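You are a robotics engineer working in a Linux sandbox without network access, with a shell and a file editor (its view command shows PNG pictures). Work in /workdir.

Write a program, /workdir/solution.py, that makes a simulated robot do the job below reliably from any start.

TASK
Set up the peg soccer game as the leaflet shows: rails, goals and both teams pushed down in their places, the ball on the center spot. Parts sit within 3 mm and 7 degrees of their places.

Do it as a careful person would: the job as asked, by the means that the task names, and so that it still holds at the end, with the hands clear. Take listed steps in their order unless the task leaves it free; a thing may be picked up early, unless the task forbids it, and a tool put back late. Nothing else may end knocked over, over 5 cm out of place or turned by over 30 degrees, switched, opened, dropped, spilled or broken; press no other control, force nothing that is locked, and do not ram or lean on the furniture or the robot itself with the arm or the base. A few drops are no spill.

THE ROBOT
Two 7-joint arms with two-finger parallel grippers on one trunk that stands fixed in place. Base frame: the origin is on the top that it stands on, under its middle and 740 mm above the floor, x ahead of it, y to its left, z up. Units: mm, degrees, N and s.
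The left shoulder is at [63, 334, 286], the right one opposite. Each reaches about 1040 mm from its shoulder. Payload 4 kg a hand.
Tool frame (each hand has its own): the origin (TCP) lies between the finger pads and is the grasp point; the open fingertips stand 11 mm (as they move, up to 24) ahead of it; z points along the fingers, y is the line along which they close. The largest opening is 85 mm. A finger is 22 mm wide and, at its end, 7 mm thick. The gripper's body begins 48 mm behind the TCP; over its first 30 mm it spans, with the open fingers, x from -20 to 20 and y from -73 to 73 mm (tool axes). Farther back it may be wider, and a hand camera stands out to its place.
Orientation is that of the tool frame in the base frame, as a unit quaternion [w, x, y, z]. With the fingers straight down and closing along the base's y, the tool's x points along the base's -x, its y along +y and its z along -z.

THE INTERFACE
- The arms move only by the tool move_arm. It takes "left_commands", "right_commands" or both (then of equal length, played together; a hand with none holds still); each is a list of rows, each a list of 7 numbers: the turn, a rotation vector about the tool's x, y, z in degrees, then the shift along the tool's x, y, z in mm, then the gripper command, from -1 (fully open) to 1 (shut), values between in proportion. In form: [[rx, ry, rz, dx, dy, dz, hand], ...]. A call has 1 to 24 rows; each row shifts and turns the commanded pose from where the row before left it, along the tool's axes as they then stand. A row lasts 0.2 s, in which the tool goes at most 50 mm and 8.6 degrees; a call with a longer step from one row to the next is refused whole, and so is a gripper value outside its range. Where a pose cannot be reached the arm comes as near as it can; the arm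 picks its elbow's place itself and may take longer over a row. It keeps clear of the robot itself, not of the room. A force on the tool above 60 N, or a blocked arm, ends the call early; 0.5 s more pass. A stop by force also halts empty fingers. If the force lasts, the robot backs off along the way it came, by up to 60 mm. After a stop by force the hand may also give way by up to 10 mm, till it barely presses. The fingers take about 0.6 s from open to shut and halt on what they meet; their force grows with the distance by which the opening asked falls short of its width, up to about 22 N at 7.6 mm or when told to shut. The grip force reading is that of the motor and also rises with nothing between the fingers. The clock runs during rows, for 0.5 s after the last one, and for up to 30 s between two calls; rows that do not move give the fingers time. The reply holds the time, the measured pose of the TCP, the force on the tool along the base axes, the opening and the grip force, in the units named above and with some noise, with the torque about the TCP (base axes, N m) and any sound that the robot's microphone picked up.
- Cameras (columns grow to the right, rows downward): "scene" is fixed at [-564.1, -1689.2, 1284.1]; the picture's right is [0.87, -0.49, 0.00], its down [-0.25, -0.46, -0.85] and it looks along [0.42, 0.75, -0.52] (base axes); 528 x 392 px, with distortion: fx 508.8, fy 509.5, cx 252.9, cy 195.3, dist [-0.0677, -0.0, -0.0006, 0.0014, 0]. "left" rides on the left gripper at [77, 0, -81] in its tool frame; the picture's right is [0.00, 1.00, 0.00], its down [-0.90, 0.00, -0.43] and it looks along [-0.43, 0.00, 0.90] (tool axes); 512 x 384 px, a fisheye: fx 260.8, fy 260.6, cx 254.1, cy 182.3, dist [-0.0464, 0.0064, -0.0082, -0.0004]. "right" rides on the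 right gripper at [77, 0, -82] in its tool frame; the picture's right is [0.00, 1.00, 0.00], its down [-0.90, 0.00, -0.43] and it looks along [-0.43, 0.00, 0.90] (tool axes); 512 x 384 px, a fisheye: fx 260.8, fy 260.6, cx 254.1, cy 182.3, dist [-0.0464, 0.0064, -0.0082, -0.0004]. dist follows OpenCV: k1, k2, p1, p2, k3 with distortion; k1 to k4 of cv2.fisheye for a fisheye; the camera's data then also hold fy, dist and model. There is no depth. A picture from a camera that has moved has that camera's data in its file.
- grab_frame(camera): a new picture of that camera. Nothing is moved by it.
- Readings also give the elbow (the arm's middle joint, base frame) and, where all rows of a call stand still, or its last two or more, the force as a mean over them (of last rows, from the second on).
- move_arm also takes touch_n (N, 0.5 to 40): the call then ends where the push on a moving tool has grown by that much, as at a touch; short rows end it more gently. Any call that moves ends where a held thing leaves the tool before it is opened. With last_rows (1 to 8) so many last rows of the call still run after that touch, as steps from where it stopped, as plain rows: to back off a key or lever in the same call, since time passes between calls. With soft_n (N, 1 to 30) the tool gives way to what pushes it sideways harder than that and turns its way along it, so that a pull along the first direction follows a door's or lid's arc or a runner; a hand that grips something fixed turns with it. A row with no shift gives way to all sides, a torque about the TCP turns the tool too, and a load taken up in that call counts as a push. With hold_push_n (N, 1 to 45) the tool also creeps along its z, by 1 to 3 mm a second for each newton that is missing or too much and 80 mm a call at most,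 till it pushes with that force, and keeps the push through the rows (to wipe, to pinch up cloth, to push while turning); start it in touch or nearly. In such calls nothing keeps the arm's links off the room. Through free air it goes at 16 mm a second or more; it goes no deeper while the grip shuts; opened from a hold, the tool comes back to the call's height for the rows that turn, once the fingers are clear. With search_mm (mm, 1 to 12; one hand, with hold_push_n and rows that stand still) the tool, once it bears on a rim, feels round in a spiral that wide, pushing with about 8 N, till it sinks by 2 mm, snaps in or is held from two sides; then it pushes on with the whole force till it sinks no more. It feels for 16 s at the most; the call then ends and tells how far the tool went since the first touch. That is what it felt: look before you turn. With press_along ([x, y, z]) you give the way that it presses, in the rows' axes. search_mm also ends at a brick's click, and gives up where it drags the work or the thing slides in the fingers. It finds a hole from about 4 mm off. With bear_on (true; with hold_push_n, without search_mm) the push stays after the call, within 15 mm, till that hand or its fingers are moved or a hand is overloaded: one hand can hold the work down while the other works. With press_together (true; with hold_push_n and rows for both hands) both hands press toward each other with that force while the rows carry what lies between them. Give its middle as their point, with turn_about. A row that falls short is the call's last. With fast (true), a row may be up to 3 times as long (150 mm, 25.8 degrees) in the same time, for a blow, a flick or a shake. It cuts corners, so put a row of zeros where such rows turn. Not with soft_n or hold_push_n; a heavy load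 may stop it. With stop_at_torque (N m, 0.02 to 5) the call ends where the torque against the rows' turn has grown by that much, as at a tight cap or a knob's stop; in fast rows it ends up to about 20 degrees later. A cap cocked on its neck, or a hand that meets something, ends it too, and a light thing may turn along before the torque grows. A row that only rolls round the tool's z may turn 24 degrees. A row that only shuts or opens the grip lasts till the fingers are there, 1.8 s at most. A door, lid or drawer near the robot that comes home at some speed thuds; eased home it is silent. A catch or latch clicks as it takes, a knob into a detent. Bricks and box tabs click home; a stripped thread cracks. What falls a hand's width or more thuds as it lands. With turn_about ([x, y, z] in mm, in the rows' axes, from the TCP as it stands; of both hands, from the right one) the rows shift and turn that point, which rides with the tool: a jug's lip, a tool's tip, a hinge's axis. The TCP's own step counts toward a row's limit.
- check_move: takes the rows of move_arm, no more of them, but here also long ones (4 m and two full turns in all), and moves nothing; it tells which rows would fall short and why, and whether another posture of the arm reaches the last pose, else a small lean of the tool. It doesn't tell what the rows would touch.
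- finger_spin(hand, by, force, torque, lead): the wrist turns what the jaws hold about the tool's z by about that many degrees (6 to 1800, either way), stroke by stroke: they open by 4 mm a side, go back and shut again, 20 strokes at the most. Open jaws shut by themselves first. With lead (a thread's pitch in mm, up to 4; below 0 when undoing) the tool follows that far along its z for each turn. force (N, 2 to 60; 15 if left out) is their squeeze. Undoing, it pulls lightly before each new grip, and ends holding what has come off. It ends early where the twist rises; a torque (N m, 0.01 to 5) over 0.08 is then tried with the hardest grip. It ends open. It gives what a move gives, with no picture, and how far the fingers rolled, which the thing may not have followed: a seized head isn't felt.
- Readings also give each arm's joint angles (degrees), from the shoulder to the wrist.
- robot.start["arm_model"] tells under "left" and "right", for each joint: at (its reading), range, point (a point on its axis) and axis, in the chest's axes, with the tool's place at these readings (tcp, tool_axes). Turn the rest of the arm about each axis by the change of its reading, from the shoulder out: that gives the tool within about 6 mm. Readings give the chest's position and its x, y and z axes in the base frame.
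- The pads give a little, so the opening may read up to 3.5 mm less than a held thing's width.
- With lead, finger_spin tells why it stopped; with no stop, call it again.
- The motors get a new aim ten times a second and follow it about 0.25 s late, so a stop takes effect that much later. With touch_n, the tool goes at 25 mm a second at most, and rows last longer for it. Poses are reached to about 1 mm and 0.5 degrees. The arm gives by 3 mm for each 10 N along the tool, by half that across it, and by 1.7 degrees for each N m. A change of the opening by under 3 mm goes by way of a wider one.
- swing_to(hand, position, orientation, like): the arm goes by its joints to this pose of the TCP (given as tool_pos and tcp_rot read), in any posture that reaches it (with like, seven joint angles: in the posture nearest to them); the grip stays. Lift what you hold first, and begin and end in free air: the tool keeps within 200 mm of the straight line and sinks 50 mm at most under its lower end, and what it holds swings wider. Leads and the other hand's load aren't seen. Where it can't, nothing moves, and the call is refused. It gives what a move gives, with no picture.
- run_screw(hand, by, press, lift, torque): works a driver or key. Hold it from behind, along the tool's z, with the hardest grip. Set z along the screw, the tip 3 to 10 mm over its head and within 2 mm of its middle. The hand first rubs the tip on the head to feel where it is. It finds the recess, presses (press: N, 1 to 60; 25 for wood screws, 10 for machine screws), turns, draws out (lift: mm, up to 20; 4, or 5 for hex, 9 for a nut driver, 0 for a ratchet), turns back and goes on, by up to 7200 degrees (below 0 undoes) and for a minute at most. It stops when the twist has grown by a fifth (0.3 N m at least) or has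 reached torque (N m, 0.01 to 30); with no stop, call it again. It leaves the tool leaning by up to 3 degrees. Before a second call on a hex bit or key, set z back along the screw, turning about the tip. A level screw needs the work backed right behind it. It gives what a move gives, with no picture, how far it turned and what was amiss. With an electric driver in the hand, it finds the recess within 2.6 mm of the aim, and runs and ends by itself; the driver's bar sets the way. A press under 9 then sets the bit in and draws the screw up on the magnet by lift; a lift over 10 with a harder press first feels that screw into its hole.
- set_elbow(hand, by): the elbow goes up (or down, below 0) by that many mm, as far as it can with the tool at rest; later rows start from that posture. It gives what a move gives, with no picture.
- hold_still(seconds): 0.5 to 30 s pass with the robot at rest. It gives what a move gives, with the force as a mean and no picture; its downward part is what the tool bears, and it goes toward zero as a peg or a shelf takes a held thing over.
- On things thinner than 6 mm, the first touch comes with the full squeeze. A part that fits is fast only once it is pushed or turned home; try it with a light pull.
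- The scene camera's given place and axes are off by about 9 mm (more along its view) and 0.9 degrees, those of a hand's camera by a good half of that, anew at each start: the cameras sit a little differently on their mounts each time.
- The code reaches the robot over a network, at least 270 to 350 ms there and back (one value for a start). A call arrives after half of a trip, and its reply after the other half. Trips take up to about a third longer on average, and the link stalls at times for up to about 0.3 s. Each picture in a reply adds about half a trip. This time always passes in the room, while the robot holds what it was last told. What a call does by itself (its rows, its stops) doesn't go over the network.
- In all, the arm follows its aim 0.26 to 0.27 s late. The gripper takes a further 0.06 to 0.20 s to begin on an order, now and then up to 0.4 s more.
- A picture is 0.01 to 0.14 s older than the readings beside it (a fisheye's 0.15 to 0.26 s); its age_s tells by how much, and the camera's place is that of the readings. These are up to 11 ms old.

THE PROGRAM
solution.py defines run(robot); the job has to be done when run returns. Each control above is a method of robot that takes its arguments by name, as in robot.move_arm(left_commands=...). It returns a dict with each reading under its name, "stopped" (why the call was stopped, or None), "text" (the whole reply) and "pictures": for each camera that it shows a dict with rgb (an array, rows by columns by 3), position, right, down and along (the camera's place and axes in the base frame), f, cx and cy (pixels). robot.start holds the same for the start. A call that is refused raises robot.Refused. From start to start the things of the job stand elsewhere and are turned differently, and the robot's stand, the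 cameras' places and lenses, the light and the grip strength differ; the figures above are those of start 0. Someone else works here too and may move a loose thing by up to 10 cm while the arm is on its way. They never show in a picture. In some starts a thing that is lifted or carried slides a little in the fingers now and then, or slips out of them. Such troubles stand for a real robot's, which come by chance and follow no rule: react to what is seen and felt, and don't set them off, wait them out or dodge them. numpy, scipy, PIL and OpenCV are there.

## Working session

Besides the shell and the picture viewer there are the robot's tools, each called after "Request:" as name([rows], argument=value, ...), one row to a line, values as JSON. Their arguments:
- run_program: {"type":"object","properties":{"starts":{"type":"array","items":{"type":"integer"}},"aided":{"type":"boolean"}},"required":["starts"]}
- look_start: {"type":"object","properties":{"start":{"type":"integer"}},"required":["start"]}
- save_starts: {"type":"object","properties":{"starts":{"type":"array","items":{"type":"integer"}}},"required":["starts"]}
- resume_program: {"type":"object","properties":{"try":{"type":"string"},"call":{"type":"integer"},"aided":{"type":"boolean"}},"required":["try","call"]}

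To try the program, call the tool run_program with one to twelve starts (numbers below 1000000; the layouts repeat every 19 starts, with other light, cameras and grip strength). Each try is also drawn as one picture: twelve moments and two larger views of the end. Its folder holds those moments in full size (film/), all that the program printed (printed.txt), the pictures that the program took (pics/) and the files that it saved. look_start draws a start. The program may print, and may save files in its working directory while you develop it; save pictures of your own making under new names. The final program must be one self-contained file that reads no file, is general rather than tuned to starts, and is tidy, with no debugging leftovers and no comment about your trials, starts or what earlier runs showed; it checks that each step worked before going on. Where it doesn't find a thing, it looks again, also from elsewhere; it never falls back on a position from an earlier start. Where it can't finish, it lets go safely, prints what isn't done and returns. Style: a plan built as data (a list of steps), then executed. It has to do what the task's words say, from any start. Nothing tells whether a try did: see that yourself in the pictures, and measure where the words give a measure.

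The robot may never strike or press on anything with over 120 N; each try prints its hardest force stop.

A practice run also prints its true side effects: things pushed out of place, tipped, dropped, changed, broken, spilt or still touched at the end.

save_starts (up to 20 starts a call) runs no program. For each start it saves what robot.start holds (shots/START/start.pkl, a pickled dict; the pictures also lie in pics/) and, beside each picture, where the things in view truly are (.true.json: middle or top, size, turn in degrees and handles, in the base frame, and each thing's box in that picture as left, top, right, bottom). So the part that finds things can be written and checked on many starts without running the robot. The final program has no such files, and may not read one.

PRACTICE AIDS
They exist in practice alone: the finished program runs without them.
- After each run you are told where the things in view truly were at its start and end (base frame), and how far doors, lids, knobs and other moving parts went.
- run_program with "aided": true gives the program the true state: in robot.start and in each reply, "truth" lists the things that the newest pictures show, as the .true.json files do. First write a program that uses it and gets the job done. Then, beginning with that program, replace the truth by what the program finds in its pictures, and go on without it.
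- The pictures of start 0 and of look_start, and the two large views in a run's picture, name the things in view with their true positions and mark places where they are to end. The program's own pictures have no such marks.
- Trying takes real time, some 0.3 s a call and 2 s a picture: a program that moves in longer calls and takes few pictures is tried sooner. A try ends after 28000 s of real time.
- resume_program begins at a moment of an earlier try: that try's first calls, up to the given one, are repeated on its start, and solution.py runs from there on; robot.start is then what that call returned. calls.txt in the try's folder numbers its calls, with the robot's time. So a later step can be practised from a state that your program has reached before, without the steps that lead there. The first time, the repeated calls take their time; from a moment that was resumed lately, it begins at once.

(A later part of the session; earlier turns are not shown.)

```bash
cd /workdir && cat src/d_arm.py src/e_room.py src/f_cell.py
```

```text
# ---------------------------------------------------------------- an arm

ROW_SHIFT, ROW_TURN, ROWS_PER_CALL = 45.0, 8.3, 24
ROLL_LIMIT = 163.0


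class Arm:
    """One arm: its readings, its commanded pose (aim), its camera, and the part it holds (in the tool frame)."""

    def __init__(self, robot, name):
        self.robot, self.name = robot, name
        model = robot.start["arm_model"][name]
        self.base = np.array(model["point"][0][:2])
        self.shoulder = np.array([*self.base, robot.start["chest position"][2]])
        self.roll_sign = -np.sign(np.dot(model["axis"][6], model["tool_axes"][2]))
        self.note(robot.start)
        self.aim, self.doubt = self.pose, np.full(2, 2.0)
        self.command = -1.0
        self.gains = white_balance(robot.start["pictures"][name]["rgb"])
        self.mount = CAMERA_MOUNT
        self.held, self.held_width, self.origin = None, 0.0, None

    def note(self, reply):
        w, x, y, z = reply[self.name + "_tcp_rot"]
        self.pose = frame(reply[self.name + "_tool_pos"], Rotation.from_quat([x, y, z, w]).as_matrix())
        self.opening = reply[self.name + "_gripper_width"]
        self.force = np.array(reply.get(self.name + "_mean force", reply[self.name + "_force"]))
        self.torque = np.array(reply[self.name + "_ft_torque"])
        self.joints = np.array(reply[self.name + "_joint angles"])
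        self.elbow = np.array(reply[self.name + "_elbow"])

    def blocks(self):
        """The room that the arm takes, as the other arm has to see it."""
        wrist = carry(self.pose, (0, 0, -HAND_LENGTH))
        hand = hand_blocks(self.opening) + (self.held.blocks() if self.held else [])
        return [rod(self.shoulder, self.elbow, 55), rod(self.elbow, wrist, 50), *(item.at(self.pose) for item in hand)]

    def beads(self):
        beads = hand_beads(round(self.opening))
        return np.vstack([beads, self.held.beads()]) if self.held else beads

    def wrist_of(self, poses):
        return poses[..., :3, 3] - HAND_LENGTH * poses[..., :3, 2] - self.shoulder

    def roll_of(self, poses):
        """The hand's roll from the middle of the last joint's range."""
        across, along = poses[..., :3, 0], poses[..., :3, 2]
        upright = across[..., :2] + along[..., :2] * across[..., 2:] / (1.001 - along[..., 2:])
        return wrap(bearing(upright) - bearing(self.wrist_of(poses)))

    def strain(self, poses):
        """0 for an easy pose, rising to 1 at the edge of the arm's reach; more beyond it."""
        poses = np.asarray(poses)
        wrist = self.wrist_of(poses)
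        length, out = norm(wrist), norm(wrist[:, :2])
        cosine = (FOREARM ** 2 + length ** 2 - UPPER_ARM ** 2) / (2 * FOREARM * length)
        slope = np.arctan2(wrist[:, 2], out) - np.arccos(np.clip(cosine, -1, 1))
        forearm = np.c_[unit(wrist[:, :2]) * np.cos(slope)[:, None], np.sin(slope)]
        bend = angle_between(forearm, poses[:, :3, 2])
        roll = np.abs(self.roll_of(poses))
        return np.max([np.zeros(len(poses)), (length - 620) / 95, (330 - length) / 72, (260 - out) / 80,
                       (bend - 90) / 20, (roll - ROLL_LIMIT + 35) / 35], 0)

    def rows_through(self, poses, shift_per_row=np.inf, turn_per_row=np.inf):
        path = [self.aim]
        for goal in poses:
            start, step = path[-1], inverse(path[-1]) @ goal
            count = int(max(norm(step[:3, 3]) / shift_per_row, norm(turn_of(step)) / turn_per_row)) + 1
            path += [blend(start, goal, (k + 1) / count) for k in range(count)]
        steps = [inverse(a) @ b for a, b in zip(path, path[1:])]
        return path, [[*map(float, turn_of(s)), *map(float, s[:3, 3]), self.command] for s in steps]

    def can_follow(self, poses):
        if len(poses) > ROWS_PER_CALL:
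            poses = [poses[k] for k in np.linspace(0, len(poses) - 4, ROWS_PER_CALL - 3).round().astype(int)] + poses[-3:]
        try:
            reply = self.robot.check_move(**{self.name + "_commands": self.rows_through(poses)[1]})
        except self.robot.Refused:
            return False
        return "fall short" not in reply["text"]

    def move(self, poses, pace=ROW_SHIFT, rest=0, touch=None):
        """Goes through the poses. Gives the reason if the robot stopped early, else None."""
        path, rows = self.rows_through(poses, pace, min(ROW_TURN, 1 + pace / 2))
        path += path[-1:] * rest
        rows += [[0.0] * 6 + [self.command]] * rest
        options = {} if touch is None else {"touch_n": float(touch)}
        size = int(np.ceil(len(rows) / np.ceil(len(rows) / ROWS_PER_CALL)))
        for first in range(0, len(rows), size):
            try:
                reply = self.robot.move_arm(**{self.name + "_commands": rows[first:first + size]}, **options)
            except self.robot.Refused as refusal:
                return str(refusal)
            self.note(reply)
            stopped = self.track_aim(path[first:first + size + 1], reply)
            if self.held and self.opening < self.held_width - 4.5:
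                kind, self.held = self.held.kind, None
                points = np.array(path)[:first + size + 1, :3, 3]
                earlier = points[max(norm(points - self.pose[:3, 3]).argmin() - 4, 0)]
                raise Lost(f"the {kind.name} slipped out of the {self.name} hand", kind, earlier)
            if stopped:
                return stopped
        return None

    def track_aim(self, path, reply):
        """Keeps the estimate of the commanded pose, about which the real one wanders a little."""
        if reply["stopped"] and "row's line" in reply["stopped"]:
            fine = [blend(a, b, share) for a, b in zip(path, path[1:]) for share in np.linspace(0, 1, 11)]
            self.aim = min(fine, key=lambda pose: norm(pose[:3, 3] - self.pose[:3, 3]))
            return reply["stopped"]
        length = norm(path[-1][:3, 3] - path[0][:3, 3])
        error = inverse(path[-1]) @ self.pose
        if reply["stopped"] or norm(error[:3, 3]) > 12 + length / 50 or norm(turn_of(error)) > 3:
            self.aim, self.doubt = self.pose, np.ones(2)
            return reply["stopped"] or "it fell short"
        self.aim = path[-1]
        if norm(self.force) < 2.5 and not np.allclose(path[0], path[-1]):
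            noise = 0.6 if norm(path[-1][:3, 3] - path[max(len(path) - 6, 0)][:3, 3]) < 25 else 3.0
            self.doubt = self.doubt + (0.02 + (length / 130) ** 2, 0.02)
            gains = self.doubt / (self.doubt + noise)
            self.aim = self.aim @ shift(*(gains[0] * error[:3, 3])) @ turn(*(gains[1] * turn_of(error)))
            self.doubt = self.doubt * (1 - gains)
        return None

    def go(self, poses, pace=ROW_SHIFT, rest=0, touch=None):
        stopped = self.move(poses, pace, rest, touch)
        if stopped:
            raise Trouble(f"the {self.name} arm did not arrive: {stopped}")

    def set_opening(self, opening):
        self.command = float(np.clip(1 - 2 * opening / FULL_OPENING, -1, 1))

    def fingers(self, opening):
        self.set_opening(opening)
        self.move([self.aim], rest=1)

    def lift(self, height, pace=15.0):
        self.go([shift(z=height) @ self.aim], pace, rest=2)

    def back_off(self, distance):
        self.go([backed_off(self.aim, distance)], 15, rest=2)

    def picture(self):
        picture = self.robot.grab_frame(camera=self.name)["pictures"][self.name]
        return View(picture, self.gains, self.pose, self.mount, self.opening, self.name)

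    def crossing(self, start, goal, height, bow):
        """Poses from start to goal that pass at the given height, with the wrist circling the base.

        bow pulls the middle of the way toward the base (or pushes it out), in mm."""
        heading, lean = zip(heading_and_lean(start), heading_and_lean(goal))
        wrist = self.wrist_of(np.array([start, goal]))
        out, around = norm(wrist[:, :2]), bearing(wrist)
        by_joints = self.roll_sign * (self.joints[6] + self.joints[4] * np.cos(np.radians(self.joints[5])))
        roll = by_joints + wrap(heading[0] - around[0] - by_joints), wrap(heading[1] - around[1])
        levels = max(height, start[2, 3]), max(height, goal[2, 3])
        length = max(np.hypot(out[1] - out[0], out.max() * np.radians(around[1] - around[0])), 2 * abs(bow))
        twist = np.hypot(roll[1] - roll[0] + around[1] - around[0], norm(lean[1] - lean[0]))
        count = int(max(np.hypot(length, levels[1] - levels[0]) / (ROW_SHIFT - 8), twist / (ROW_TURN - 0.5))) + 1
        poses = []
        for share in np.linspace(0, 1, count + 1):
            def between(pair):
                return pair[0] + share * (pair[1] - pair[0])

            pose = hand_pose((0, 0, 0), between(around) + between(roll), between(lean))
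            radius = between(out) - bow * np.sin(np.pi * share)
            pose[:3, 3] = self.shoulder + carry(turn(z=between(around)), (radius, 0, 0)) + HAND_LENGTH * pose[:3, 2]
            pose[2, 3] = between(levels)
            poses.append(pose)
        return poses + [goal]


# ---------------------------------------------------------------- what is known about the table

TABLE = block((-2000, 2000), (-2000, 2000), (-99, 0))
UNSEEN_LEAFLET = [block((0, 330), (-290, 290), (-200, 0)).at(shift(-30) @ SHEET)]
OTHER_KIT = [block((-350, 500), (beyond, 2000), (0, top)) for beyond, top in ((84, 25), (110, 90), (220, 275))]


class Room:
    """The boards, the leaflet and the parts, as last seen."""

    def __init__(self, bases):
        self.fixtures = MAST + [rod((*base, 0), (*base, 290), 48) for base in bases]
        self.pitch = Board("pitch", board_shape(100, 150, PITCH_TOP), PITCH_MARKS)
        self.rack = Board("rack", board_shape(120, 64.8, BOARD_TOP), RACK_MARKS)
        self.stand = Board("team stand", board_shape(150, 45, BOARD_TOP), STAND_MARKS)
        self.leaflet = None
        self.parts = []

    def boards(self):
        return [board.block() for board in (self.pitch, self.rack, self.stand) if board.pose is not None]

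    def blocks(self, without=()):
        """Everything that stands on the table, with wide margins for what has not been seen yet."""
        blocks = self.fixtures + self.boards()
        blocks += [item for part in self.parts if part not in without for item in part.blocks()]
        if self.pitch.pose is None:
            return blocks + [block((0, 2000), (-2000, 2000), (0, 280))]
        pitch = frame(self.pitch.pose[:3, 3])
        leaflet = pitch @ shift(165) if self.leaflet is None else self.leaflet
        blocks += [item.at(leaflet) for item in (UNSEEN_LEAFLET if self.leaflet is None else LEAFLET_BLOCKS) + WALL_BLOCKS]
        rack = pitch @ shift(y=250) if self.rack.pose is None else frame(self.rack.pose[:3, 3])
        return blocks + [item.at(rack) for item in OTHER_KIT]

    def loose(self, kind):
        return [part for part in self.parts if part.kind is kind and not part.placed]

    def move_board(self, board, pose):
        for part in self.parts:
            if part.board is board:
                part.pose = pose @ inverse(board.pose) @ part.pose
        board.pose = pose

    def fit_board(self, board, views, start=None, blocks=()):
        """Fits the board's pose to the views; tells whether that worked."""
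        start, freedom = (board.pose, (sliding, (2, 2, 1.5))) if start is None else (start, ON_TABLE)
        inside = [part for part in self.parts if part.board is board]
        if board is self.pitch:
            blocks = [*blocks, *(item for part in self.parts for item in part.blocks())]
            match = partial(match_pitch, blocks=blocks)
        else:
            pieces = [(carry(inverse(board.pose) @ part.pose, points), colours)
                      for part in inside for points, colours in part.kind.shape.pieces]
            others = [item for part in self.parts if part not in inside for item in part.blocks()]
            match = Shape(board.shape.pieces + pieces, []).matcher([*blocks, *others])
        fit = refine(match, views, start, freedom)
        trace("board", board.name, fit.pose[:2, 3], bearing(fit.pose[:3, 0]), fit.share, fit.hits)
        if fit.share < 0.45 or fit.hits < 40:
            return False
        self.move_board(board, fit.pose)
        return True

    def search_board(self, board, views):
        """Looks for a board that has been moved."""
        yaw = bearing(board.pose[:3, 0])
        pose = search(views, board.marks, board.pose[:2, 3], 140, yaw + np.arange(-45, 46, 3), 3.0)[1]
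        return self.fit_board(board, views, pose)

    def find_rack(self, views):
        self.parts = [part for part in self.parts if part.board is not self.rack]
        score, self.rack.pose = search(views, RACK_MARKS + LONG_RAIL_MARKS, self.pitch.pose[:2, 3], 420, range(0, 360, 4))
        self.parts += [Part(kind, self.rack.pose @ place, self.rack) for kind, place in RACK_PLACES]
        return score > 0.5 and self.fit_board(self.rack, views_of(views, self.rack.pose[:3, 3]), self.rack.pose)

    def find_stand(self, views):
        self.parts = [part for part in self.parts if part.board is not self.stand]
        score, self.stand.pose = search(views, STAND_MARKS, self.pitch.pose[:2, 3], 420, range(0, 180, 4))
        if score < 0.5 or not self.fit_board(self.stand, views_of(views, self.stand.pose[:3, 3]), self.stand.pose):
            return False
        for place in GOAL_PLACES:
            goal = Part(GOAL, self.stand.pose @ place, self.stand)
            fit = refine(GOAL_SHAPE.matcher(self.boards()), views_of(views, goal.middle), goal.pose,
                         (sliding, (1, 1, 1)), (3, 2.5))
            if fit.share > 0.42:
                self.parts.append(goal)
        return len(self.loose(GOAL)) == 2

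    def find_small_parts(self, views, centre, reach):
        """Replaces what is known of the loose players and the ball near the centre by what the views show."""
        self.parts = [part for part in self.parts if part.placed or not part.kind.round
                      or np.abs(part.middle[:2] - centre[:2]).max() > reach - 10 or not views_of(views, part.middle)]
        for part in find_small_parts(views, centre, reach, self.boards(), self.blocks()):
            trace("found", part.kind.name, part.middle, angle_between(part.pose[:3, 2], UP), part.support)
            self.parts.append(part)
        for kind, count in SMALL_PARTS.items():
            surplus = sorted((part for part in self.parts if part.kind is kind), key=lambda part: -part.support)[count:]
            self.parts = [part for part in self.parts if part not in surplus or part.support > 0.65]

    def find_fallen(self, kind, views, starts, reach=0):
        """Fits a rail or a goal to the views, from these poses and from a search that far round the first."""
        known = [item for part in self.parts for item in part.blocks()] + self.fixtures
        views = [view.without(known) for view in views]
        if reach:
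            starts = starts + search_fallen(kind, views, carry(starts[0], kind.shape.middle), reach, self.boards())
        fit = fit_fallen(kind, views, starts, self.boards())
        trace("fallen", kind.name, carry(fit.pose, kind.shape.middle), fit.pose[:3, 0], fit.pose[:3, 2], fit.share, fit.hits)
        return Part(kind, fit.pose, support=fit.share)

    def on_table(self, point):
        """Whether the point is well inside the table's edges."""
        return point[0] > 100 and point[1] > self.pitch.pose[1, 3] - 340

    def free_spots(self):
        """Upright poses on the table round the pitch, well away from everything and from the table's edge."""
        spots = [self.pitch.pose @ shift(x, y) for x in range(-230, 231, 23) for y in range(-335, 141, 25)]
        points = np.array([spot[:3, 3] + 12 * UP for spot in spots])
        room = np.min([item.distance(points) for item in self.blocks()], 0)
        merit = np.minimum(room, 70) - norm(points - self.pitch.pose[:3, 3]) / 10
        chosen = []
        for k in np.argsort(-merit):
            if room[k] > 35 and all(norm(points[k] - points[other]) > 45 for other in chosen):
                chosen.append(k)
        return [spots[k] for k in chosen[:14]]


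# ---------------------------------------------------------------- moving about and looking

LOW_THINGS = block((-2000, 2000), (-2000, 2000), (0, 58))
SURVEY_SPOTS = [(0, 255), (-210, 60), (-200, -240), (-20, -300), (190, -310)]
FURTHER_SPOTS = [(120, 0), (-130, -120), (130, -190), (-150, 190), (280, -280), (-130, -340), (-270, -130), (170, 240)]


class Cell:
    """Both arms in the room."""

    def __init__(self, robot):
        self.robot = robot
        self.arms = [Arm(robot, "left"), Arm(robot, "right")]
        self.room = Room([arm.base for arm in self.arms])
        self.active = None

    def other(self, arm):
        return self.arms[1 - self.arms.index(arm)]

    def obstacles(self, arm, without=()):
        """What the arm has to avoid once the other one has made way, which it does unless it holds a part."""
        other = self.other(arm)
        busy = other.blocks() if other.held else [rod(other.shoulder, other.shoulder + 450 * UP, 60)]
        return [TABLE] + self.room.blocks(without) + busy

    def travel(self, arm, goal, rest=3, then=()):
        """Takes the hand to the goal by the lowest clear way, if it can go on from there through then."""
        other = self.other(arm)
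        if self.active is not arm and not other.held:
            self.active = other
            self.park(other)
        self.active = arm
        blocks, beads = [TABLE] + self.room.blocks() + other.blocks(), arm.beads()
        if norm(arm.aim[:2, 3] - other.base) < 200 and not arm.can_follow([shift(z=60) @ arm.aim]):
            self.sidestep(arm, blocks)
        least = min(3.0, gaps([arm.aim, goal], beads, blocks).min() - 1)
        ways = product((14, 5), (100, 125, 150, 190, 250, 335, 390), (0, 50, 110, -60))
        lowest = min(arm.aim[2, 3], goal[2, 3])
        for wanted, height, bow in sorted(ways, key=lambda way: max(way[1], lowest) + abs(way[2]) - 30 * way[0]):
            poses = arm.crossing(arm.aim, goal, height, bow)
            if gaps(poses[:-1], beads, blocks + [LOW_THINGS]).min() < wanted:
                continue
            dense = np.array(arm.rows_through(poses, 16)[0])
            if (arm.strain(dense).max() < max(1.15, arm.strain([arm.aim])[0] + 0.05)
                    and gaps(dense, beads, blocks).min() >= least):
                if arm.can_follow([*poses, *then]):
                    if poses[-2][2, 3] > goal[2, 3] + 5:
                        arm.go(poses[:-1], rest=1)
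                        return arm.go([goal], 20, rest=rest)
                    return arm.go(poses, rest=rest)
                if not arm.can_follow([*arm.crossing(arm.aim, goal, 335, 0), *then]):
                    break
        raise NoWay(f"the {arm.name} hand finds no clear way")

    def sidestep(self, arm, blocks):
        """Takes the hand out from under the other arm."""
        away = bearing(arm.aim[:2, 3] - self.other(arm).base)
        for length, angle in product((100, 60), (0, 40, -40, 75, -75)):
            goal = shift(*carry(turn(z=away + angle), (length, 0, 0))) @ arm.aim
            if gaps(arm.rows_through([goal], 12)[0], arm.beads(), blocks).min() > 3 and arm.can_follow([goal]):
                return arm.go([goal], 20, rest=1)
        return None

    def park(self, arm):
        heading = np.sign(arm.base[1]) * 58
        spot = carry(flat(*arm.base, heading), (370, 0, 335))
        if norm(arm.aim[:3, 3] - spot) > 30:
            self.travel(arm, hand_pose(spot, heading + np.clip(arm.roll_of(arm.aim), -90, 90)), rest=0)

    def first_reachable(self, choices, purpose):
        """Goes to the cheapest choice (cost, arm, pose, further poses, ...) that can be reached; gives it."""
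        tried = []
        for choice in sorted(choices, key=lambda choice: choice[0]):
            _, arm, pose, then = choice[:4]
            if any(arm is a and norm(turn_of(inverse(p) @ pose)) < 18 for a, p in tried):
                continue
            try:
                self.travel(arm, pose, then=then)
                return choice
            except NoWay:
                trace("no way", arm.name, pose[:3, 3], heading_and_lean(pose))
                tried.append((arm, pose))
                if len(tried) == 12:
                    break
        raise NoWay(f"no hand can get there {purpose}")

    def effort(self, arm, poses):
        """A cost for taking the arm to each pose; infinite where it cannot be held."""
        strain = arm.strain(poses)
        rolling = np.abs(arm.roll_of(poses) - arm.roll_of(arm.aim)) / 300
        return np.where((strain < 1) & (poses[:, 2, 2] < -0.45), 2 * strain ** 2 + rolling, np.inf)

    def look(self, point, distance, heading=None, tilt=0.0, arms=None):
        """Takes a picture of the point, as nearly from the given side and as steeply as the arms can."""
        poses, costs = [], []
        for turned, tilted, scale in product(range(0, 360, 15), (0, -15, 15, 30), (1, 1.3, 1.7)):
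            pose = hand_pose((0, 0, 0), turned + (heading or 0)) @ turn(y=-tilt - tilted)
            pose[:3, 3] = point - carry(pose @ CAMERA_MOUNT, distance * scale * unit((0, -0.16, 1)))
            poses.append(pose)
            costs.append(abs(tilted) / 20 + 3 * (scale - 1) + (heading is not None) * abs(wrap(turned)) / 35)
        poses, choices = np.array(poses), []
        for arm in arms or [arm for arm in self.arms if not arm.held]:
            total = costs + self.effort(arm, poses) + (arm is not self.active) * 1.0
            able = np.isfinite(total)
            clear = gaps(poses[able], arm.beads(), self.obstacles(arm) + [LOW_THINGS]) > 20
            choices += [(cost, arm, pose, ()) for cost, pose in zip(total[able][clear], poses[able][clear])]
        return self.first_reachable(choices, "to look")[1].picture()

    def look_round(self, point, distance, count=2, tilt=0.0):
        """Pictures of the point from different sides."""
        views = [self.look(point, distance, None, tilt)]
        for angle in (100, -100, 180)[:count - 1]:
            with suppress(NoWay):
                views.append(self.look(point, distance, bearing(views[0].eye - point) + angle, tilt))
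        return views

    def find_pitch(self):
        """Finds the pitch roughly, in the first pictures or else in further ones."""
        pictures = self.robot.start["pictures"]
        views = [View(pictures["scene"], white_balance(pictures["scene"]["rgb"]))]
        views += [View(pictures[arm.name], arm.gains, arm.pose) for arm in self.arms]
        for arm in self.arms:
            arm.go([shift(z=max(0, 335 - arm.aim[2, 3])) @ arm.aim])
        for y in (0, -350, 350, None):
            score, pose = search(views, PITCH_MARKS, (400, 0), 600, range(0, 360, 10), 8.0)
            if score > 0.2:
                self.room.pitch.pose = pose
                return
            if y is not None:
                views = [self.look(np.array([340, y, 0]), 450, 180)]
        raise Trouble("the pitch is not to be found")

    def calibrate(self, arm):
        """Finds where the arm's camera sits, and with it where the pitch is; gives the views."""
        pitch = self.room.pitch
        views = [self.look(carry(pitch.pose, (20, 0, 0)), 390, 180, 0, [arm])]
        score, pose = search(views, PITCH_MARKS, pitch.pose[:2, 3], 150, range(0, 360, 3), 3.0)
        if score < 0.6:
            raise Trouble(f"the {arm.name} camera does not show the pitch")
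        arm.mount, pitch.pose, _ = calibrate(views, arm.mount, pose)
        centre = carry(pitch.pose, (0, 0, PITCH_TOP))
        around, side = bearing(centre[:2] - arm.base), np.sign(arm.roll_of(arm.aim))
        for roll, tilt in ((120, 22), (20, -12), (-70, 15), (-130, -8)):
            views.append(self.look(centre, 230, around + side * roll, tilt, [arm]))
            arm.mount, pitch.pose, share = calibrate(views, arm.mount, pitch.pose)
        trace("calibrated", arm.name, pitch.pose[:2, 3], bearing(pitch.pose[:3, 0]), share)
        if share < 0.6:
            raise Trouble(f"the {arm.name} camera's views of the pitch do not agree")
        return views

    def read_leaflet(self, views):
        for distance, heading in ((210, 180), (170, 150), (260, 210)):
            fit = find_leaflet(views, self.room.pitch.pose)
            trace("leaflet", fit.pose[:2, 3], bearing(fit.pose[:3, 0]), fit.share)
            found = fit.share > 0.5
            self.room.leaflet = fit.pose if found else None
            point = carry(fit.pose, on_diagram(0, 0)) if found else self.room.pitch.pose[:3, 3] + (190, 0, 40)
            views.append(self.look(point, distance if found else distance + 120, heading))
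            line_up = found and read_line_up(views[-1:], fit.pose)
            if line_up:
                return line_up
        raise Trouble("the leaflet cannot be read")

    def missing(self):
        """The kinds of small parts of which not all have been found."""
        return [kind for kind, count in SMALL_PARTS.items() if sum(part.kind is kind for part in self.room.parts) < count]

    def look_at_spots(self, spots, distance):
        views = []
        for spot in spots:
            with suppress(NoWay):
                views.append(self.look(carry(self.room.pitch.pose, (*spot, 0)), distance))
        return views

    def survey(self):
        """Finds everything; gives the line-up that the leaflet shows."""
        room = self.room
        self.find_pitch()
        far, near = sorted(self.arms, key=lambda arm: -norm(arm.aim[:2, 3] - room.pitch.pose[:2, 3]))
        views = persist(self.calibrate, near) + persist(self.calibrate, far)
        line_up = self.read_leaflet(views)
        for spots, distance in ((SURVEY_SPOTS, 300), (FURTHER_SPOTS, 240)):
            views += self.look_at_spots(spots, distance)
            boards = room.find_rack(views) & room.find_stand(views)
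            room.find_small_parts(views, carry(room.pitch.pose, (0, -80, 0)), 420)
            if boards and not self.missing():
                break
        if not boards:
            raise Trouble("the rails and goals are not to be found")
        return line_up

    def find_again(self, point, reach=150):
        """Looks afresh at the small parts round a point."""
        point = np.array([point[0], point[1], 10.0])
        self.room.find_small_parts(self.look_round(point, 1.4 * reach + 60, 3), point, reach)

    def find_fallen(self, kind, point, reach=160):
        """Looks for a rail or a goal that has come to rest near the point; tells whether it is there."""
        point = np.array([point[0], point[1], 20.0])
        views = self.look_round(point, 1.2 * reach + 90, 4, 10)
        part = self.room.find_fallen(kind, views, [shift(*point)], reach)
        if part.support > 0.35:
            nearer = self.look_round(part.middle, 150 + 0.3 * kind.shape.size[0], 4, 15)
            part = self.room.find_fallen(kind, nearer, [part.pose], 40)
            views += nearer
        if part.support < 0.55:
            return False
        self.room.parts.append(part)
        self.room.find_small_parts(views, part.middle, reach)
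        return True

    def find_anywhere(self, kind):
        """Looks all over the table for parts of this kind."""
        pitch = self.room.pitch.pose
        if kind.round:
            views = self.look_at_spots([(0, 0)] + SURVEY_SPOTS + FURTHER_SPOTS, 280)
            self.room.find_small_parts(views, carry(pitch, (0, -80, 0)), 440)
        else:
            any(self.find_fallen(kind, carry(pitch, (x, y, 0))) for x, y in ((0, 0), (0, 230), (-200, 50), (0, -230)))

    def check_board(self, board, view, blocks=()):
        """Brings a board's pose up to date; looks from further off if it is no longer where it was."""
        before = board.pose
        if self.room.fit_board(board, [view], blocks=blocks) or self.room.search_board(board, [view]):
            return norm(board.pose[:2, 3] - before[:2, 3]) < 6
        if not self.room.search_board(board, self.look_round(board.pose[:3, 3], 330)):
            raise Trouble(f"the {board.name} is not to be found")
        return False


def persist(action, *arguments, tries=2):
    """Does something, and again if it did not work."""
    for left in reversed(range(tries)):
        try:
            return action(*arguments)
        except Trouble as trouble:
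            trace("trouble:", trouble)
            if not left:
                raise
```

```bash
cd /workdir && cat src/g_handle.py
```

```text
# ---------------------------------------------------------------- handling parts

ABOVE_PART, ABOVE_PLACE = 48.0, 12.0


def between_pads(grip, pose):
    """What becomes of a part's pose in the tool frame when the pads close on it in about this grip."""
    across = grip.pose[1, :3]
    point = carry(inverse(pose), PAD_POINT)
    contact = carry(pose, point - across * carry(grip.pose, point)[1])
    return shift(contact[0], 0, contact[2]) @ swing(pose[:3, :3] @ across, (0, 1, 0)) @ shift(*-contact) @ pose


class Guesses:
    """Where a part's place may truly be, as shifts and turns from where it was seen; tries narrow them down."""

    def __init__(self, kind):
        random = np.random.default_rng(0)
        spread = (0.7, 0.45, 0.25) if not kind.round else (0.7, 0.7, 0.0)
        self.kind = kind
        self.samples = random.normal(size=(1500, 3)) * spread * random.choice((1, 1, 2.5), (1500, 1))
        self.samples[0] = 0
        self.weights = np.ones(len(self.samples))

    def chance(self, offset):
        error = self.samples - offset
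        across = np.abs(error[:, 1]) + max(self.kind.feet) * np.radians(np.abs(error[:, 2]))
        return 1 / (1 + np.hypot(error[:, 0] / self.kind.play[0], across / self.kind.play[1]) ** 6)

    def rule_out(self, offset):
        self.weights *= 1 - 0.9 * self.chance(offset)

    def best(self):
        if self.weights.min() == 1:
            return self.samples[0]
        return max(self.samples[:400], key=lambda offset: self.weights @ self.chance(offset))


class Handler(Cell):
    """Picks parts up and puts them down."""

    def ways_to_hold(self, arm, tools, blocks, width, opening):
        """(cost, tool pose) for each of the tool poses at which the hand has room to come down and to grip."""
        costs = self.effort(arm, tools)
        tools, costs = tools[np.isfinite(costs)], costs[np.isfinite(costs)]
        beads, floors = hand_beads(round(opening)), [TABLE] + self.room.boards()
        others = [item for item in blocks if not any(np.array_equal(item.pose, floor.pose) for floor in floors)]
        room = np.minimum(gaps(tools, beads, floors, 9.0) + 3, gaps(tools, beads, others, 12.0))
        room = np.minimum(room, gaps(tools, hand_beads(round(width)), floors, 9.0) + 4)
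        tools, costs, room = tools[room > 3.5], costs[room > 3.5], room[room > 3.5]
        for height in (16, 32, ABOVE_PART):
            room = np.minimum(room, gaps(backed_off(tools, height), beads, blocks, 12.0))
        costs = costs + 40 / np.maximum(room, 0.1) ** 2
        return sorted(zip(costs[room > 3.5], tools[room > 3.5]), key=lambda way: way[0])

    def ways_to_put(self, arm, held, width, targets, blocks):
        """(cost, tool pose) for the ways to put a part that is held like this down at one of the targets."""
        tools = np.array([pose @ spin for pose in targets for spin in held.kind.spins]) @ inverse(held.pose)
        return self.ways_to_hold(arm, tools, blocks, width, width + 10)

    def grasps(self, part, targets=None, most=np.inf):
        """The ways to take a part; with targets, so that it can be put down at one of them."""
        kind, choices = part.kind, []
        pose = part.pose
        if kind.round and not part.upright:
            pose = pose @ turn(z=bearing(UP @ pose[:3, :3]))
        poses = np.array([pose @ spin for spin in kind.spins] + [pose @ turn(z=90), pose @ turn(z=-90)] * kind.round)
        for arm in self.arms:
            blocks = self.obstacles(arm, [part])
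            for grip in sorted(kind.grips, key=lambda grip: grip.cost):
                if grip.cost > most or sum(choice[0] < grip.cost + 0.5 for choice in choices if choice[1] is arm) > 12:
                    break
                takes = self.ways_to_hold(arm, poses @ inverse(grip.pose), blocks, grip.width, grip.opening)
                puts = [(0, None)]
                if takes and targets:
                    puts = self.ways_to_put(arm, Part(kind, grip.pose), grip.width, targets, blocks)
                if puts:
                    cost = grip.cost + puts[0][0] + (arm is not self.active) * 0.6
                    choices += [(cost + more, arm, backed_off(tool, ABOVE_PART), [tool], grip) for more, tool in takes]
        return [choice for choice in choices if choice[0] < most]

    def refit(self, part, view):
        """Measures a resting part again from near by; tells whether it is still there, as far as the view shows."""
        if part.board is not None:
            return self.check_board(part.board, view)
        match = part.kind.shape.matcher(self.room.blocks([part]))
        if match(view, part.pose, 2.5).tried < 22:
            return True
        fit = refine(match, [view], part.pose, (sliding, (5, 5, 5 if part.kind.round else 2)))
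        trace("refit", part.kind.name, fit.pose[:3, 3], fit.pose[:3, 3] - part.pose[:3, 3], fit.share, fit.hits)
        if fit.share < 0.4:
            return False
        part.pose = fit.pose
        return True

    def grip(self, arm, kind, grip, pose):
        """Shuts the fingers on a part at this pose; opens them and backs off if it is not there."""
        arm.fingers(0)
        trace("closed", arm.opening, arm.force, (inverse(pose @ inverse(grip.pose)) @ arm.pose)[:3, 3])
        if abs(arm.opening - grip.width + 1) > 3:
            arm.fingers(grip.opening)
            arm.back_off(ABOVE_PART)
            raise Moved(f"the fingers did not close on the {kind.name}")
        arm.held, arm.held_width = Part(kind, between_pads(grip, inverse(arm.pose) @ pose)), grip.width

    def pick(self, part, choices):
        """Takes the part by one of the choices, looking at it on the way down; gives the arm."""
        kind = part.kind
        _, arm, _, (tool,), grip = self.first_reachable(choices, f"to take the {kind.name}")
        trace("pick", kind.name, arm.name, tool[:3, 3], heading_and_lean(tool), grip.cost, grip.width)
        part.pose = tool @ grip.pose
        arm.fingers(grip.opening)
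        if not self.refit(part, arm.picture()):
            raise Moved(f"the {kind.name} is not where it was")
        tool = part.pose @ inverse(grip.pose)
        arm.go([backed_off(tool, ABOVE_PART)], 10, rest=1)
        if arm.move([tool], 5, rest=2, touch=5):
            arm.back_off(ABOVE_PART)
            raise Moved(f"the fingers met something beside the {kind.name}")
        if part.board is None:
            if not self.refit(part, arm.picture()):
                arm.back_off(ABOVE_PART)
                raise Moved(f"the {kind.name} is not between the fingers")
            arm.go([part.pose @ inverse(grip.pose)], 10, rest=1)
        self.grip(arm, kind, grip, part.pose)
        self.room.parts.remove(part)
        arm.origin = part.pose
        arm.go([shift(z=14) @ arm.aim], 4)
        arm.lift(ABOVE_PART)
        return arm

    def hand_overs(self, giver, target):
        """The ways to pass the held part on: (cost, giver, its pose, (), the other hand's grip and its pose to that)."""
        held, taker = giver.held, self.other(giver)
        hand = hand_blocks(giver.held_width + 16)
        blocks = [TABLE, LOW_THINGS] + self.room.blocks()
        pairs = []
        for grip, spin in product(held.kind.grips, held.kind.spins):
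            relative = held.pose @ spin @ inverse(grip.pose)
            coming = [relative @ shift(z=-back) for back in (0, 20, 45)]
            room = gaps(coming, hand_beads(round(grip.width + 24)), hand, 25.0).min()
            if room > 8 and relative[2, 2] > -0.35:
                fits = self.ways_to_put(taker, Part(held.kind, grip.pose), grip.width, [target], self.room.blocks())
                pairs.append((grip.cost + 40 / room + (fits[0][0] if fits else 20), grip, relative))
        choices = []
        for cost, grip, relative in sorted(pairs, key=lambda pair: pair[0])[:6]:
            level = swing(relative[:3, 2] + UP, -UP)
            apart = bearing(level[:3, :3] @ (UP - relative[:3, 2]))
            across = bearing(taker.base - giver.base)
            poses = np.array([shift(*spot, 0) @ shift(z=z) @ turn(z=across - apart + yaw) @ level
                              for spot in self.meeting_spots() for z in (130, 180) for yaw in range(-60, 61, 20)])
            costs = cost + self.effort(giver, poses) + self.effort(taker, poses @ relative) + poses[:, 2, 3] / 60
            room = np.minimum(gaps(poses, giver.beads(), blocks), gaps(poses @ relative, hand_beads(30), blocks))
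            choices += [(total, giver, pose, (), grip, relative)
                        for total, pose, clear in zip(costs, poses, room > 15) if clear and np.isfinite(total)]
        return choices

    def meeting_spots(self):
        """Where the hands may meet: over the pitch, or nearer to the middle between the arms."""
        x, y = self.room.pitch.pose[:2, 3]
        return [(x - 25, y), (x - 25, y / 2), (x - 25, 0), (x + 25, y / 2)]

    def hand_over(self, giver, target):
        """Passes the held rail or goal to the other hand, if possible in a grip that suits the target; gives that hand."""
        held, taker = giver.held, self.other(giver)
        choices = self.hand_overs(giver, target)
        for _ in range(5):
            choice = self.first_reachable(choices, f"to pass the {held.kind.name} on")
            grip, relative = choice[4:]
            try:
                self.travel(taker, giver.pose @ relative @ shift(z=-45), then=[giver.pose @ relative])
                break
            except NoWay:
                trace("taker has no way", heading_and_lean(giver.pose), heading_and_lean(giver.pose @ relative))
                choices = [other for other in choices if norm(turn_of(inverse(other[2]) @ choice[2])) > 10
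                           or norm(other[2][:3, 3] - choice[2][:3, 3]) > 60]
        else:
            raise NoWay(f"the hands cannot meet to pass the {held.kind.name} on")
        trace("hand over", giver.name, giver.pose[:3, 3], heading_and_lean(giver.pose), grip.cost, grip.width)
        taker.fingers(min(grip.width + 24, FULL_OPENING))
        views = [arm.picture().seen_from(giver.pose) for arm in (giver, taker)]
        fit = self.fit_held(giver, views, (5, 1, 4, 6, 4, 2), relative @ grip.pose)
        trace("  seen", fit.share, fit.hits, (inverse(relative @ grip.pose) @ fit.pose)[:3, 3], turn_of(inverse(relative @ grip.pose) @ fit.pose))
        pose = giver.pose @ (fit.pose if fit.share > 0.5 else relative @ grip.pose)
        tool = pose @ inverse(grip.pose)
        taker.go([tool @ shift(z=-45)], 10, rest=1)
        if taker.move([tool], 5, rest=2, touch=4):
            taker.go([taker.aim @ shift(z=-45)], 10)
            raise Trouble(f"the fingers met the {held.kind.name} too early")
        self.grip(taker, held.kind, grip, pose)
        taker.origin, giver.held = giver.origin, None
        giver.fingers(giver.held_width + 16)
        giver.go([giver.aim @ shift(z=-60)], 10, rest=1)
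        self.active = giver
        taker.fingers(0)
        return taker

    def finger_on(self, point, force, way=np.eye(4), without=()):
        """Presses on the point with shut fingers, which have room to go on along the way; gives the arm."""
        tilts = np.repeat((0, -20, 20, -35, 35), 12)
        tools = np.array([hand_pose(point, 30 * k) @ turn(y=tilt) @ shift(z=-fingertip(0) - abs(tilt) / 5)
                          for k, tilt in enumerate(tilts)])
        choices = []
        for arm in self.arms:
            costs = self.effort(arm, tools) + self.effort(arm, way @ tools) + np.abs(tilts) / 10
            moves = [shift(z=2) @ blend(np.eye(4), way, share) for share in np.linspace(0, 1, 9)]
            moves += [shift(z=z) @ end for z in (20, ABOVE_PART) for end in (np.eye(4), way)]
            room = np.min([gaps(move @ tools, hand_beads(0), self.obstacles(arm, without), 12.0) for move in moves], 0)
            choices += [(cost + 40 / clear ** 2, arm, shift(z=ABOVE_PART) @ tool, [tool, way @ tool])
                        for cost, clear, tool in zip(costs, room, tools) if clear > 3 and np.isfinite(cost)]
        _, arm, _, (tool, _) = self.first_reachable(choices, "to touch the part")
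        arm.fingers(0)
        arm.move([shift(z=14) @ tool], 5, touch=force)
        arm.move([shift(z=-10) @ tool], 1.2, touch=force)
        trace("finger on", arm.name, (arm.pose[:3, 3] - tool[:3, 3]), arm.force)
        return arm

    def press(self, part):
        """Pushes on the top of a part in its place; tells whether it is all the way down."""
        arm = self.finger_on(carry(part.pose, (0, 0, part.kind.shape.size[2])), 8, without=[part])
        gap = gaps([arm.pose], arm.beads(), part.blocks())[0]
        trace("pressed", gap)
        arm.lift(ABOVE_PART)
        return abs(gap) < 2

    def drag(self, part):
        """Slides a fallen part with a fingertip to where it can be gripped; gives its middle, if there is such a way."""
        beads, blocks = part.beads() + (0, 0, 2.5, 0), self.room.blocks([part])
        least = min(gaps([np.eye(4)], beads, blocks)[0], 1.0) - 0.8
        along = bearing(part.pose[:3, 2 if part.kind.round else 0])
        for length, angle in product((25, 50, 80, 120), (0, 180, 90, -90, 45, -45, 135, -135, 8, -8, 172, -172)):
            step = carry(turn(z=along + angle), (length, 0, 0))
            if gaps([shift(*share * step) for share in np.linspace(0, 1, 12)], beads, blocks).min() < least:
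                continue
            there = Part(part.kind, shift(*step) @ part.pose)
            self.room.parts.remove(part)
            choices = self.room.on_table(there.middle) and self.grasps(there)
            self.room.parts.append(part)
            if choices:
                with suppress(NoWay):
                    arm = self.finger_on(part.core + part.kind.width / 2 * UP, 3, shift(*1.15 * step), [part])
                    trace("drag", part.kind.name, step)
                    arm.move([shift(z=-1.2) @ arm.aim, shift(*1.15 * step - 1.2 * UP) @ arm.aim], 4, rest=1)
                    trace("  dragged", arm.force)
                    arm.lift(ABOVE_PART)
                    return there.middle
        return None

    def fit_held(self, arm, views, sizes, start=None):
        """Fits the held part's pose to views that are given in the tool frame."""
        held = arm.held
        start = held.pose if start is None else start
        fingers = finger_blocks(arm.opening + 1)
        matchers = {True: held.kind.shape.matcher(held=True), False: held.kind.shape.matcher(fingers)}
        freedom = about(carry(inverse(start), PAD_POINT)), sizes
        return refine(lambda view, pose, reach: matchers[view.camera == arm.name](view, pose, reach), views, start, freedom)

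    def has_slid(self, arm, view):
        """Whether the hand's own picture disagrees with how the part is thought to lie in it."""
        held = arm.held
        fit = self.fit_held(arm, [view.seen_from(view.tool)], (0.3, 0.3, 0.3, 0.2, 0.5, 0.2))
        moved = norm(carry(fit.pose, held.kind.shape.points) - carry(held.pose, held.kind.shape.points)).max()
        trace("own view", fit.share, fit.hits, moved, (inverse(held.pose) @ fit.pose)[:3, 3])
        return fit.share < 0.6 or moved > 1.5

    def show(self, arm):
        """Holds the part before the other hand's camera and measures how it lies in the fingers."""
        held, other = arm.held, self.other(arm)
        angle = 45 if held.kind.round else 15
        choices = []
        for (k, spot), middle, side in product(enumerate(self.meeting_spots()), (0, 180), (-1, 1)):
            poses = np.array([hand_pose((*spot, 165), middle + side * turned) for turned in (angle, -angle)])
            cost = self.effort(arm, poses) @ (1, 0.5) + k
            choices += [(cost, arm, poses[0], poses[1:])] * int(np.isfinite(cost))
        turned = self.first_reachable(choices, "to show the part")[3]
        views = [arm.picture().seen_from(arm.pose)]
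        point = carry(arm.pose, held.middle)
        distance = max(190, 150 + 0.3 * held.kind.shape.size[0])
        views.append(self.look(point, distance, np.sign(other.base[1]) * 90, 35, [other]).seen_from(arm.pose))
        arm.go(turned, rest=3)
        views.append(other.picture().seen_from(arm.pose))
        pivot, loose = about(carry(inverse(held.pose), PAD_POINT)), (6, 0.3, 6, 0.3, 10, 0.3)
        fit = self.fit_held(arm, views, loose)
        if fit.share < 0.7:
            starts = [pivot(held.pose, (x, 0, z, 0, tilt, 0)) for x, z, tilt in product((-7, 0, 7), (-7, 0), (-16, -6, 6, 16))]
            fit = max([fit] + [self.fit_held(arm, views, loose, start) for start in starts], key=lambda f: f.share)
        step = inverse(held.pose) @ fit.pose
        trace("shown", fit.share, fit.hits, step[:3, 3], turn_of(step))
        self.active = other
        self.park(other)
        if fit.share < 0.45:
            raise Trouble(f"it is not clear how the {held.kind.name} lies in the fingers")
        held.pose = fit.pose

    def bring(self, arm, targets, height):
        """Carries the held part to this height over one of the targets; gives that target, suitably spun."""
        held = arm.held
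        ways = self.ways_to_put(arm, held, arm.held_width, targets, self.obstacles(arm))
        choices = [(cost, arm, shift(z=height) @ tool, [tool]) for cost, tool in ways]
        return self.first_reachable(choices, f"to put the {held.kind.name} down")[3][0] @ held.pose

    def height_over(self, arm, target):
        """How high the held part's higher foot is over its place."""
        feet = [(x, 0, 0) for x in arm.held.kind.feet]
        return carry(inverse(target) @ arm.pose @ arm.held.pose, feet)[:, 2].max()

    def push_in(self, arm, target, tool):
        """Pushes the held part on down, giving way sideways, until it sinks no more; gives its height."""
        height, stuck = self.height_over(arm, target), 0
        for _ in range(8):
            tool = shift(*np.clip(arm.force * (1, 1, 0) / 10, -0.7, 0.7)) @ tool
            arm.move([shift(z=min(height, 0) - 3 - stuck) @ tool], 1.0, touch=5 + 3 * stuck)
            before, height = height, self.height_over(arm, target)
            trace("  push", height, arm.force @ target[:3, :3], arm.torque @ target[:3, :3])
            stuck = stuck + 1 if before - height < 0.5 else 0
            if height < 1.5 or stuck > (height < arm.held.kind.depth - 3.5):
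                break
        return height

    def feel_in(self, arm, target, guesses, tries):
        """Lowers the part with light touches, at the likeliest spots in turn; tells whether it has gone in."""
        kind = arm.held.kind
        for _ in range(tries):
            tool = target @ flat(*guesses.best()) @ inverse(arm.held.pose)
            arm.go([shift(z=kind.depth + 3) @ tool], 5, rest=2)
            lag = np.clip((arm.pose[:3, 3] - arm.aim[:3, 3]) * (1, 1, 0), -1, 1)
            tool = shift(*-0.5 * lag) @ tool
            arm.move([shift(z=kind.depth + 2) @ tool, shift(z=-2.5) @ tool], 1.3, touch=4)
            height = self.height_over(arm, target)
            reached = inverse(target) @ arm.pose @ arm.held.pose
            trace("touch", height, reached[:2, 3], bearing(reached[:3, 0]), arm.force @ target[:3, :3], arm.torque @ target[:3, :3])
            if height < kind.depth - 1.5:
                height = self.push_in(arm, target, tool)
            if height < kind.depth - 3.5:
                return True
            arm.go([shift(z=max(kind.depth + 3 - height, 0) + 1) @ arm.aim], 5)
            if height > kind.depth + 2:
                return False
            guesses.rule_out(np.array([*reached[:2, 3], bearing(reached[:3, 0])]))
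        return False

    def let_go(self, arm):
        """Opens the fingers a little and rises; gives the part as it was left."""
        part = Part(arm.held.kind, arm.pose @ arm.held.pose)
        if arm.force[2] > 3:
            arm.go([shift(z=(arm.force[2] - 2) / 4) @ arm.aim], 1.5)
        arm.held = None
        arm.fingers(arm.held_width + 10)
        arm.go([shift(z=20) @ arm.aim], 6)
        arm.lift(ABOVE_PART - 10)
        return part

    def lower(self, arm, target):
        """Sets the held part down on what is under it."""
        tool = target @ inverse(arm.held.pose)
        arm.go([shift(z=7) @ tool], 5, rest=2)
        arm.move([shift(z=-4) @ tool], 0.6, touch=1.5)
        trace("lowered", self.height_over(arm, target), arm.force)

    def set_down(self, arm, spots):
        """Puts the held part down on one of the spots."""
        target = self.bring(arm, spots, ABOVE_PLACE)
        if self.has_slid(arm, arm.picture()):
            with suppress(Trouble):
                self.show(arm)
            target = self.bring(arm, spots, ABOVE_PLACE)
        self.lower(arm, target)
        part = self.let_go(arm)
        part.pose = frame((*part.pose[:2, 3], target[2, 3]), target[:3, :3])
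        part.set_aside = True
        self.room.parts.append(part)

    def seat(self, arm, place, shown):
        """Puts the held part into its place, which is given in the pitch's frame; shown: it is measured first."""
        kind, pitch = arm.held.kind, self.room.pitch
        if shown:
            self.show(arm)
        guesses = Guesses(kind)
        for _ in range(6):
            spun = inverse(pitch.pose) @ self.bring(arm, [pitch.pose @ place], kind.depth + ABOVE_PLACE)
            view = arm.picture()
            if not self.check_board(pitch, view, [item.at(arm.pose) for item in arm.held.blocks()]):
                continue
            if self.has_slid(arm, view) and not shown:
                self.show(arm)
                shown = True
                continue
            if kind is BALL:
                return self.lower(arm, pitch.pose @ spun)
            if self.feel_in(arm, pitch.pose @ spun, guesses, 6):
                return
            arm.lift(ABOVE_PLACE)
            self.show(arm)
            shown, guesses = True, Guesses(kind)
        raise Trouble(f"the {kind.name} does not go into its place")
```

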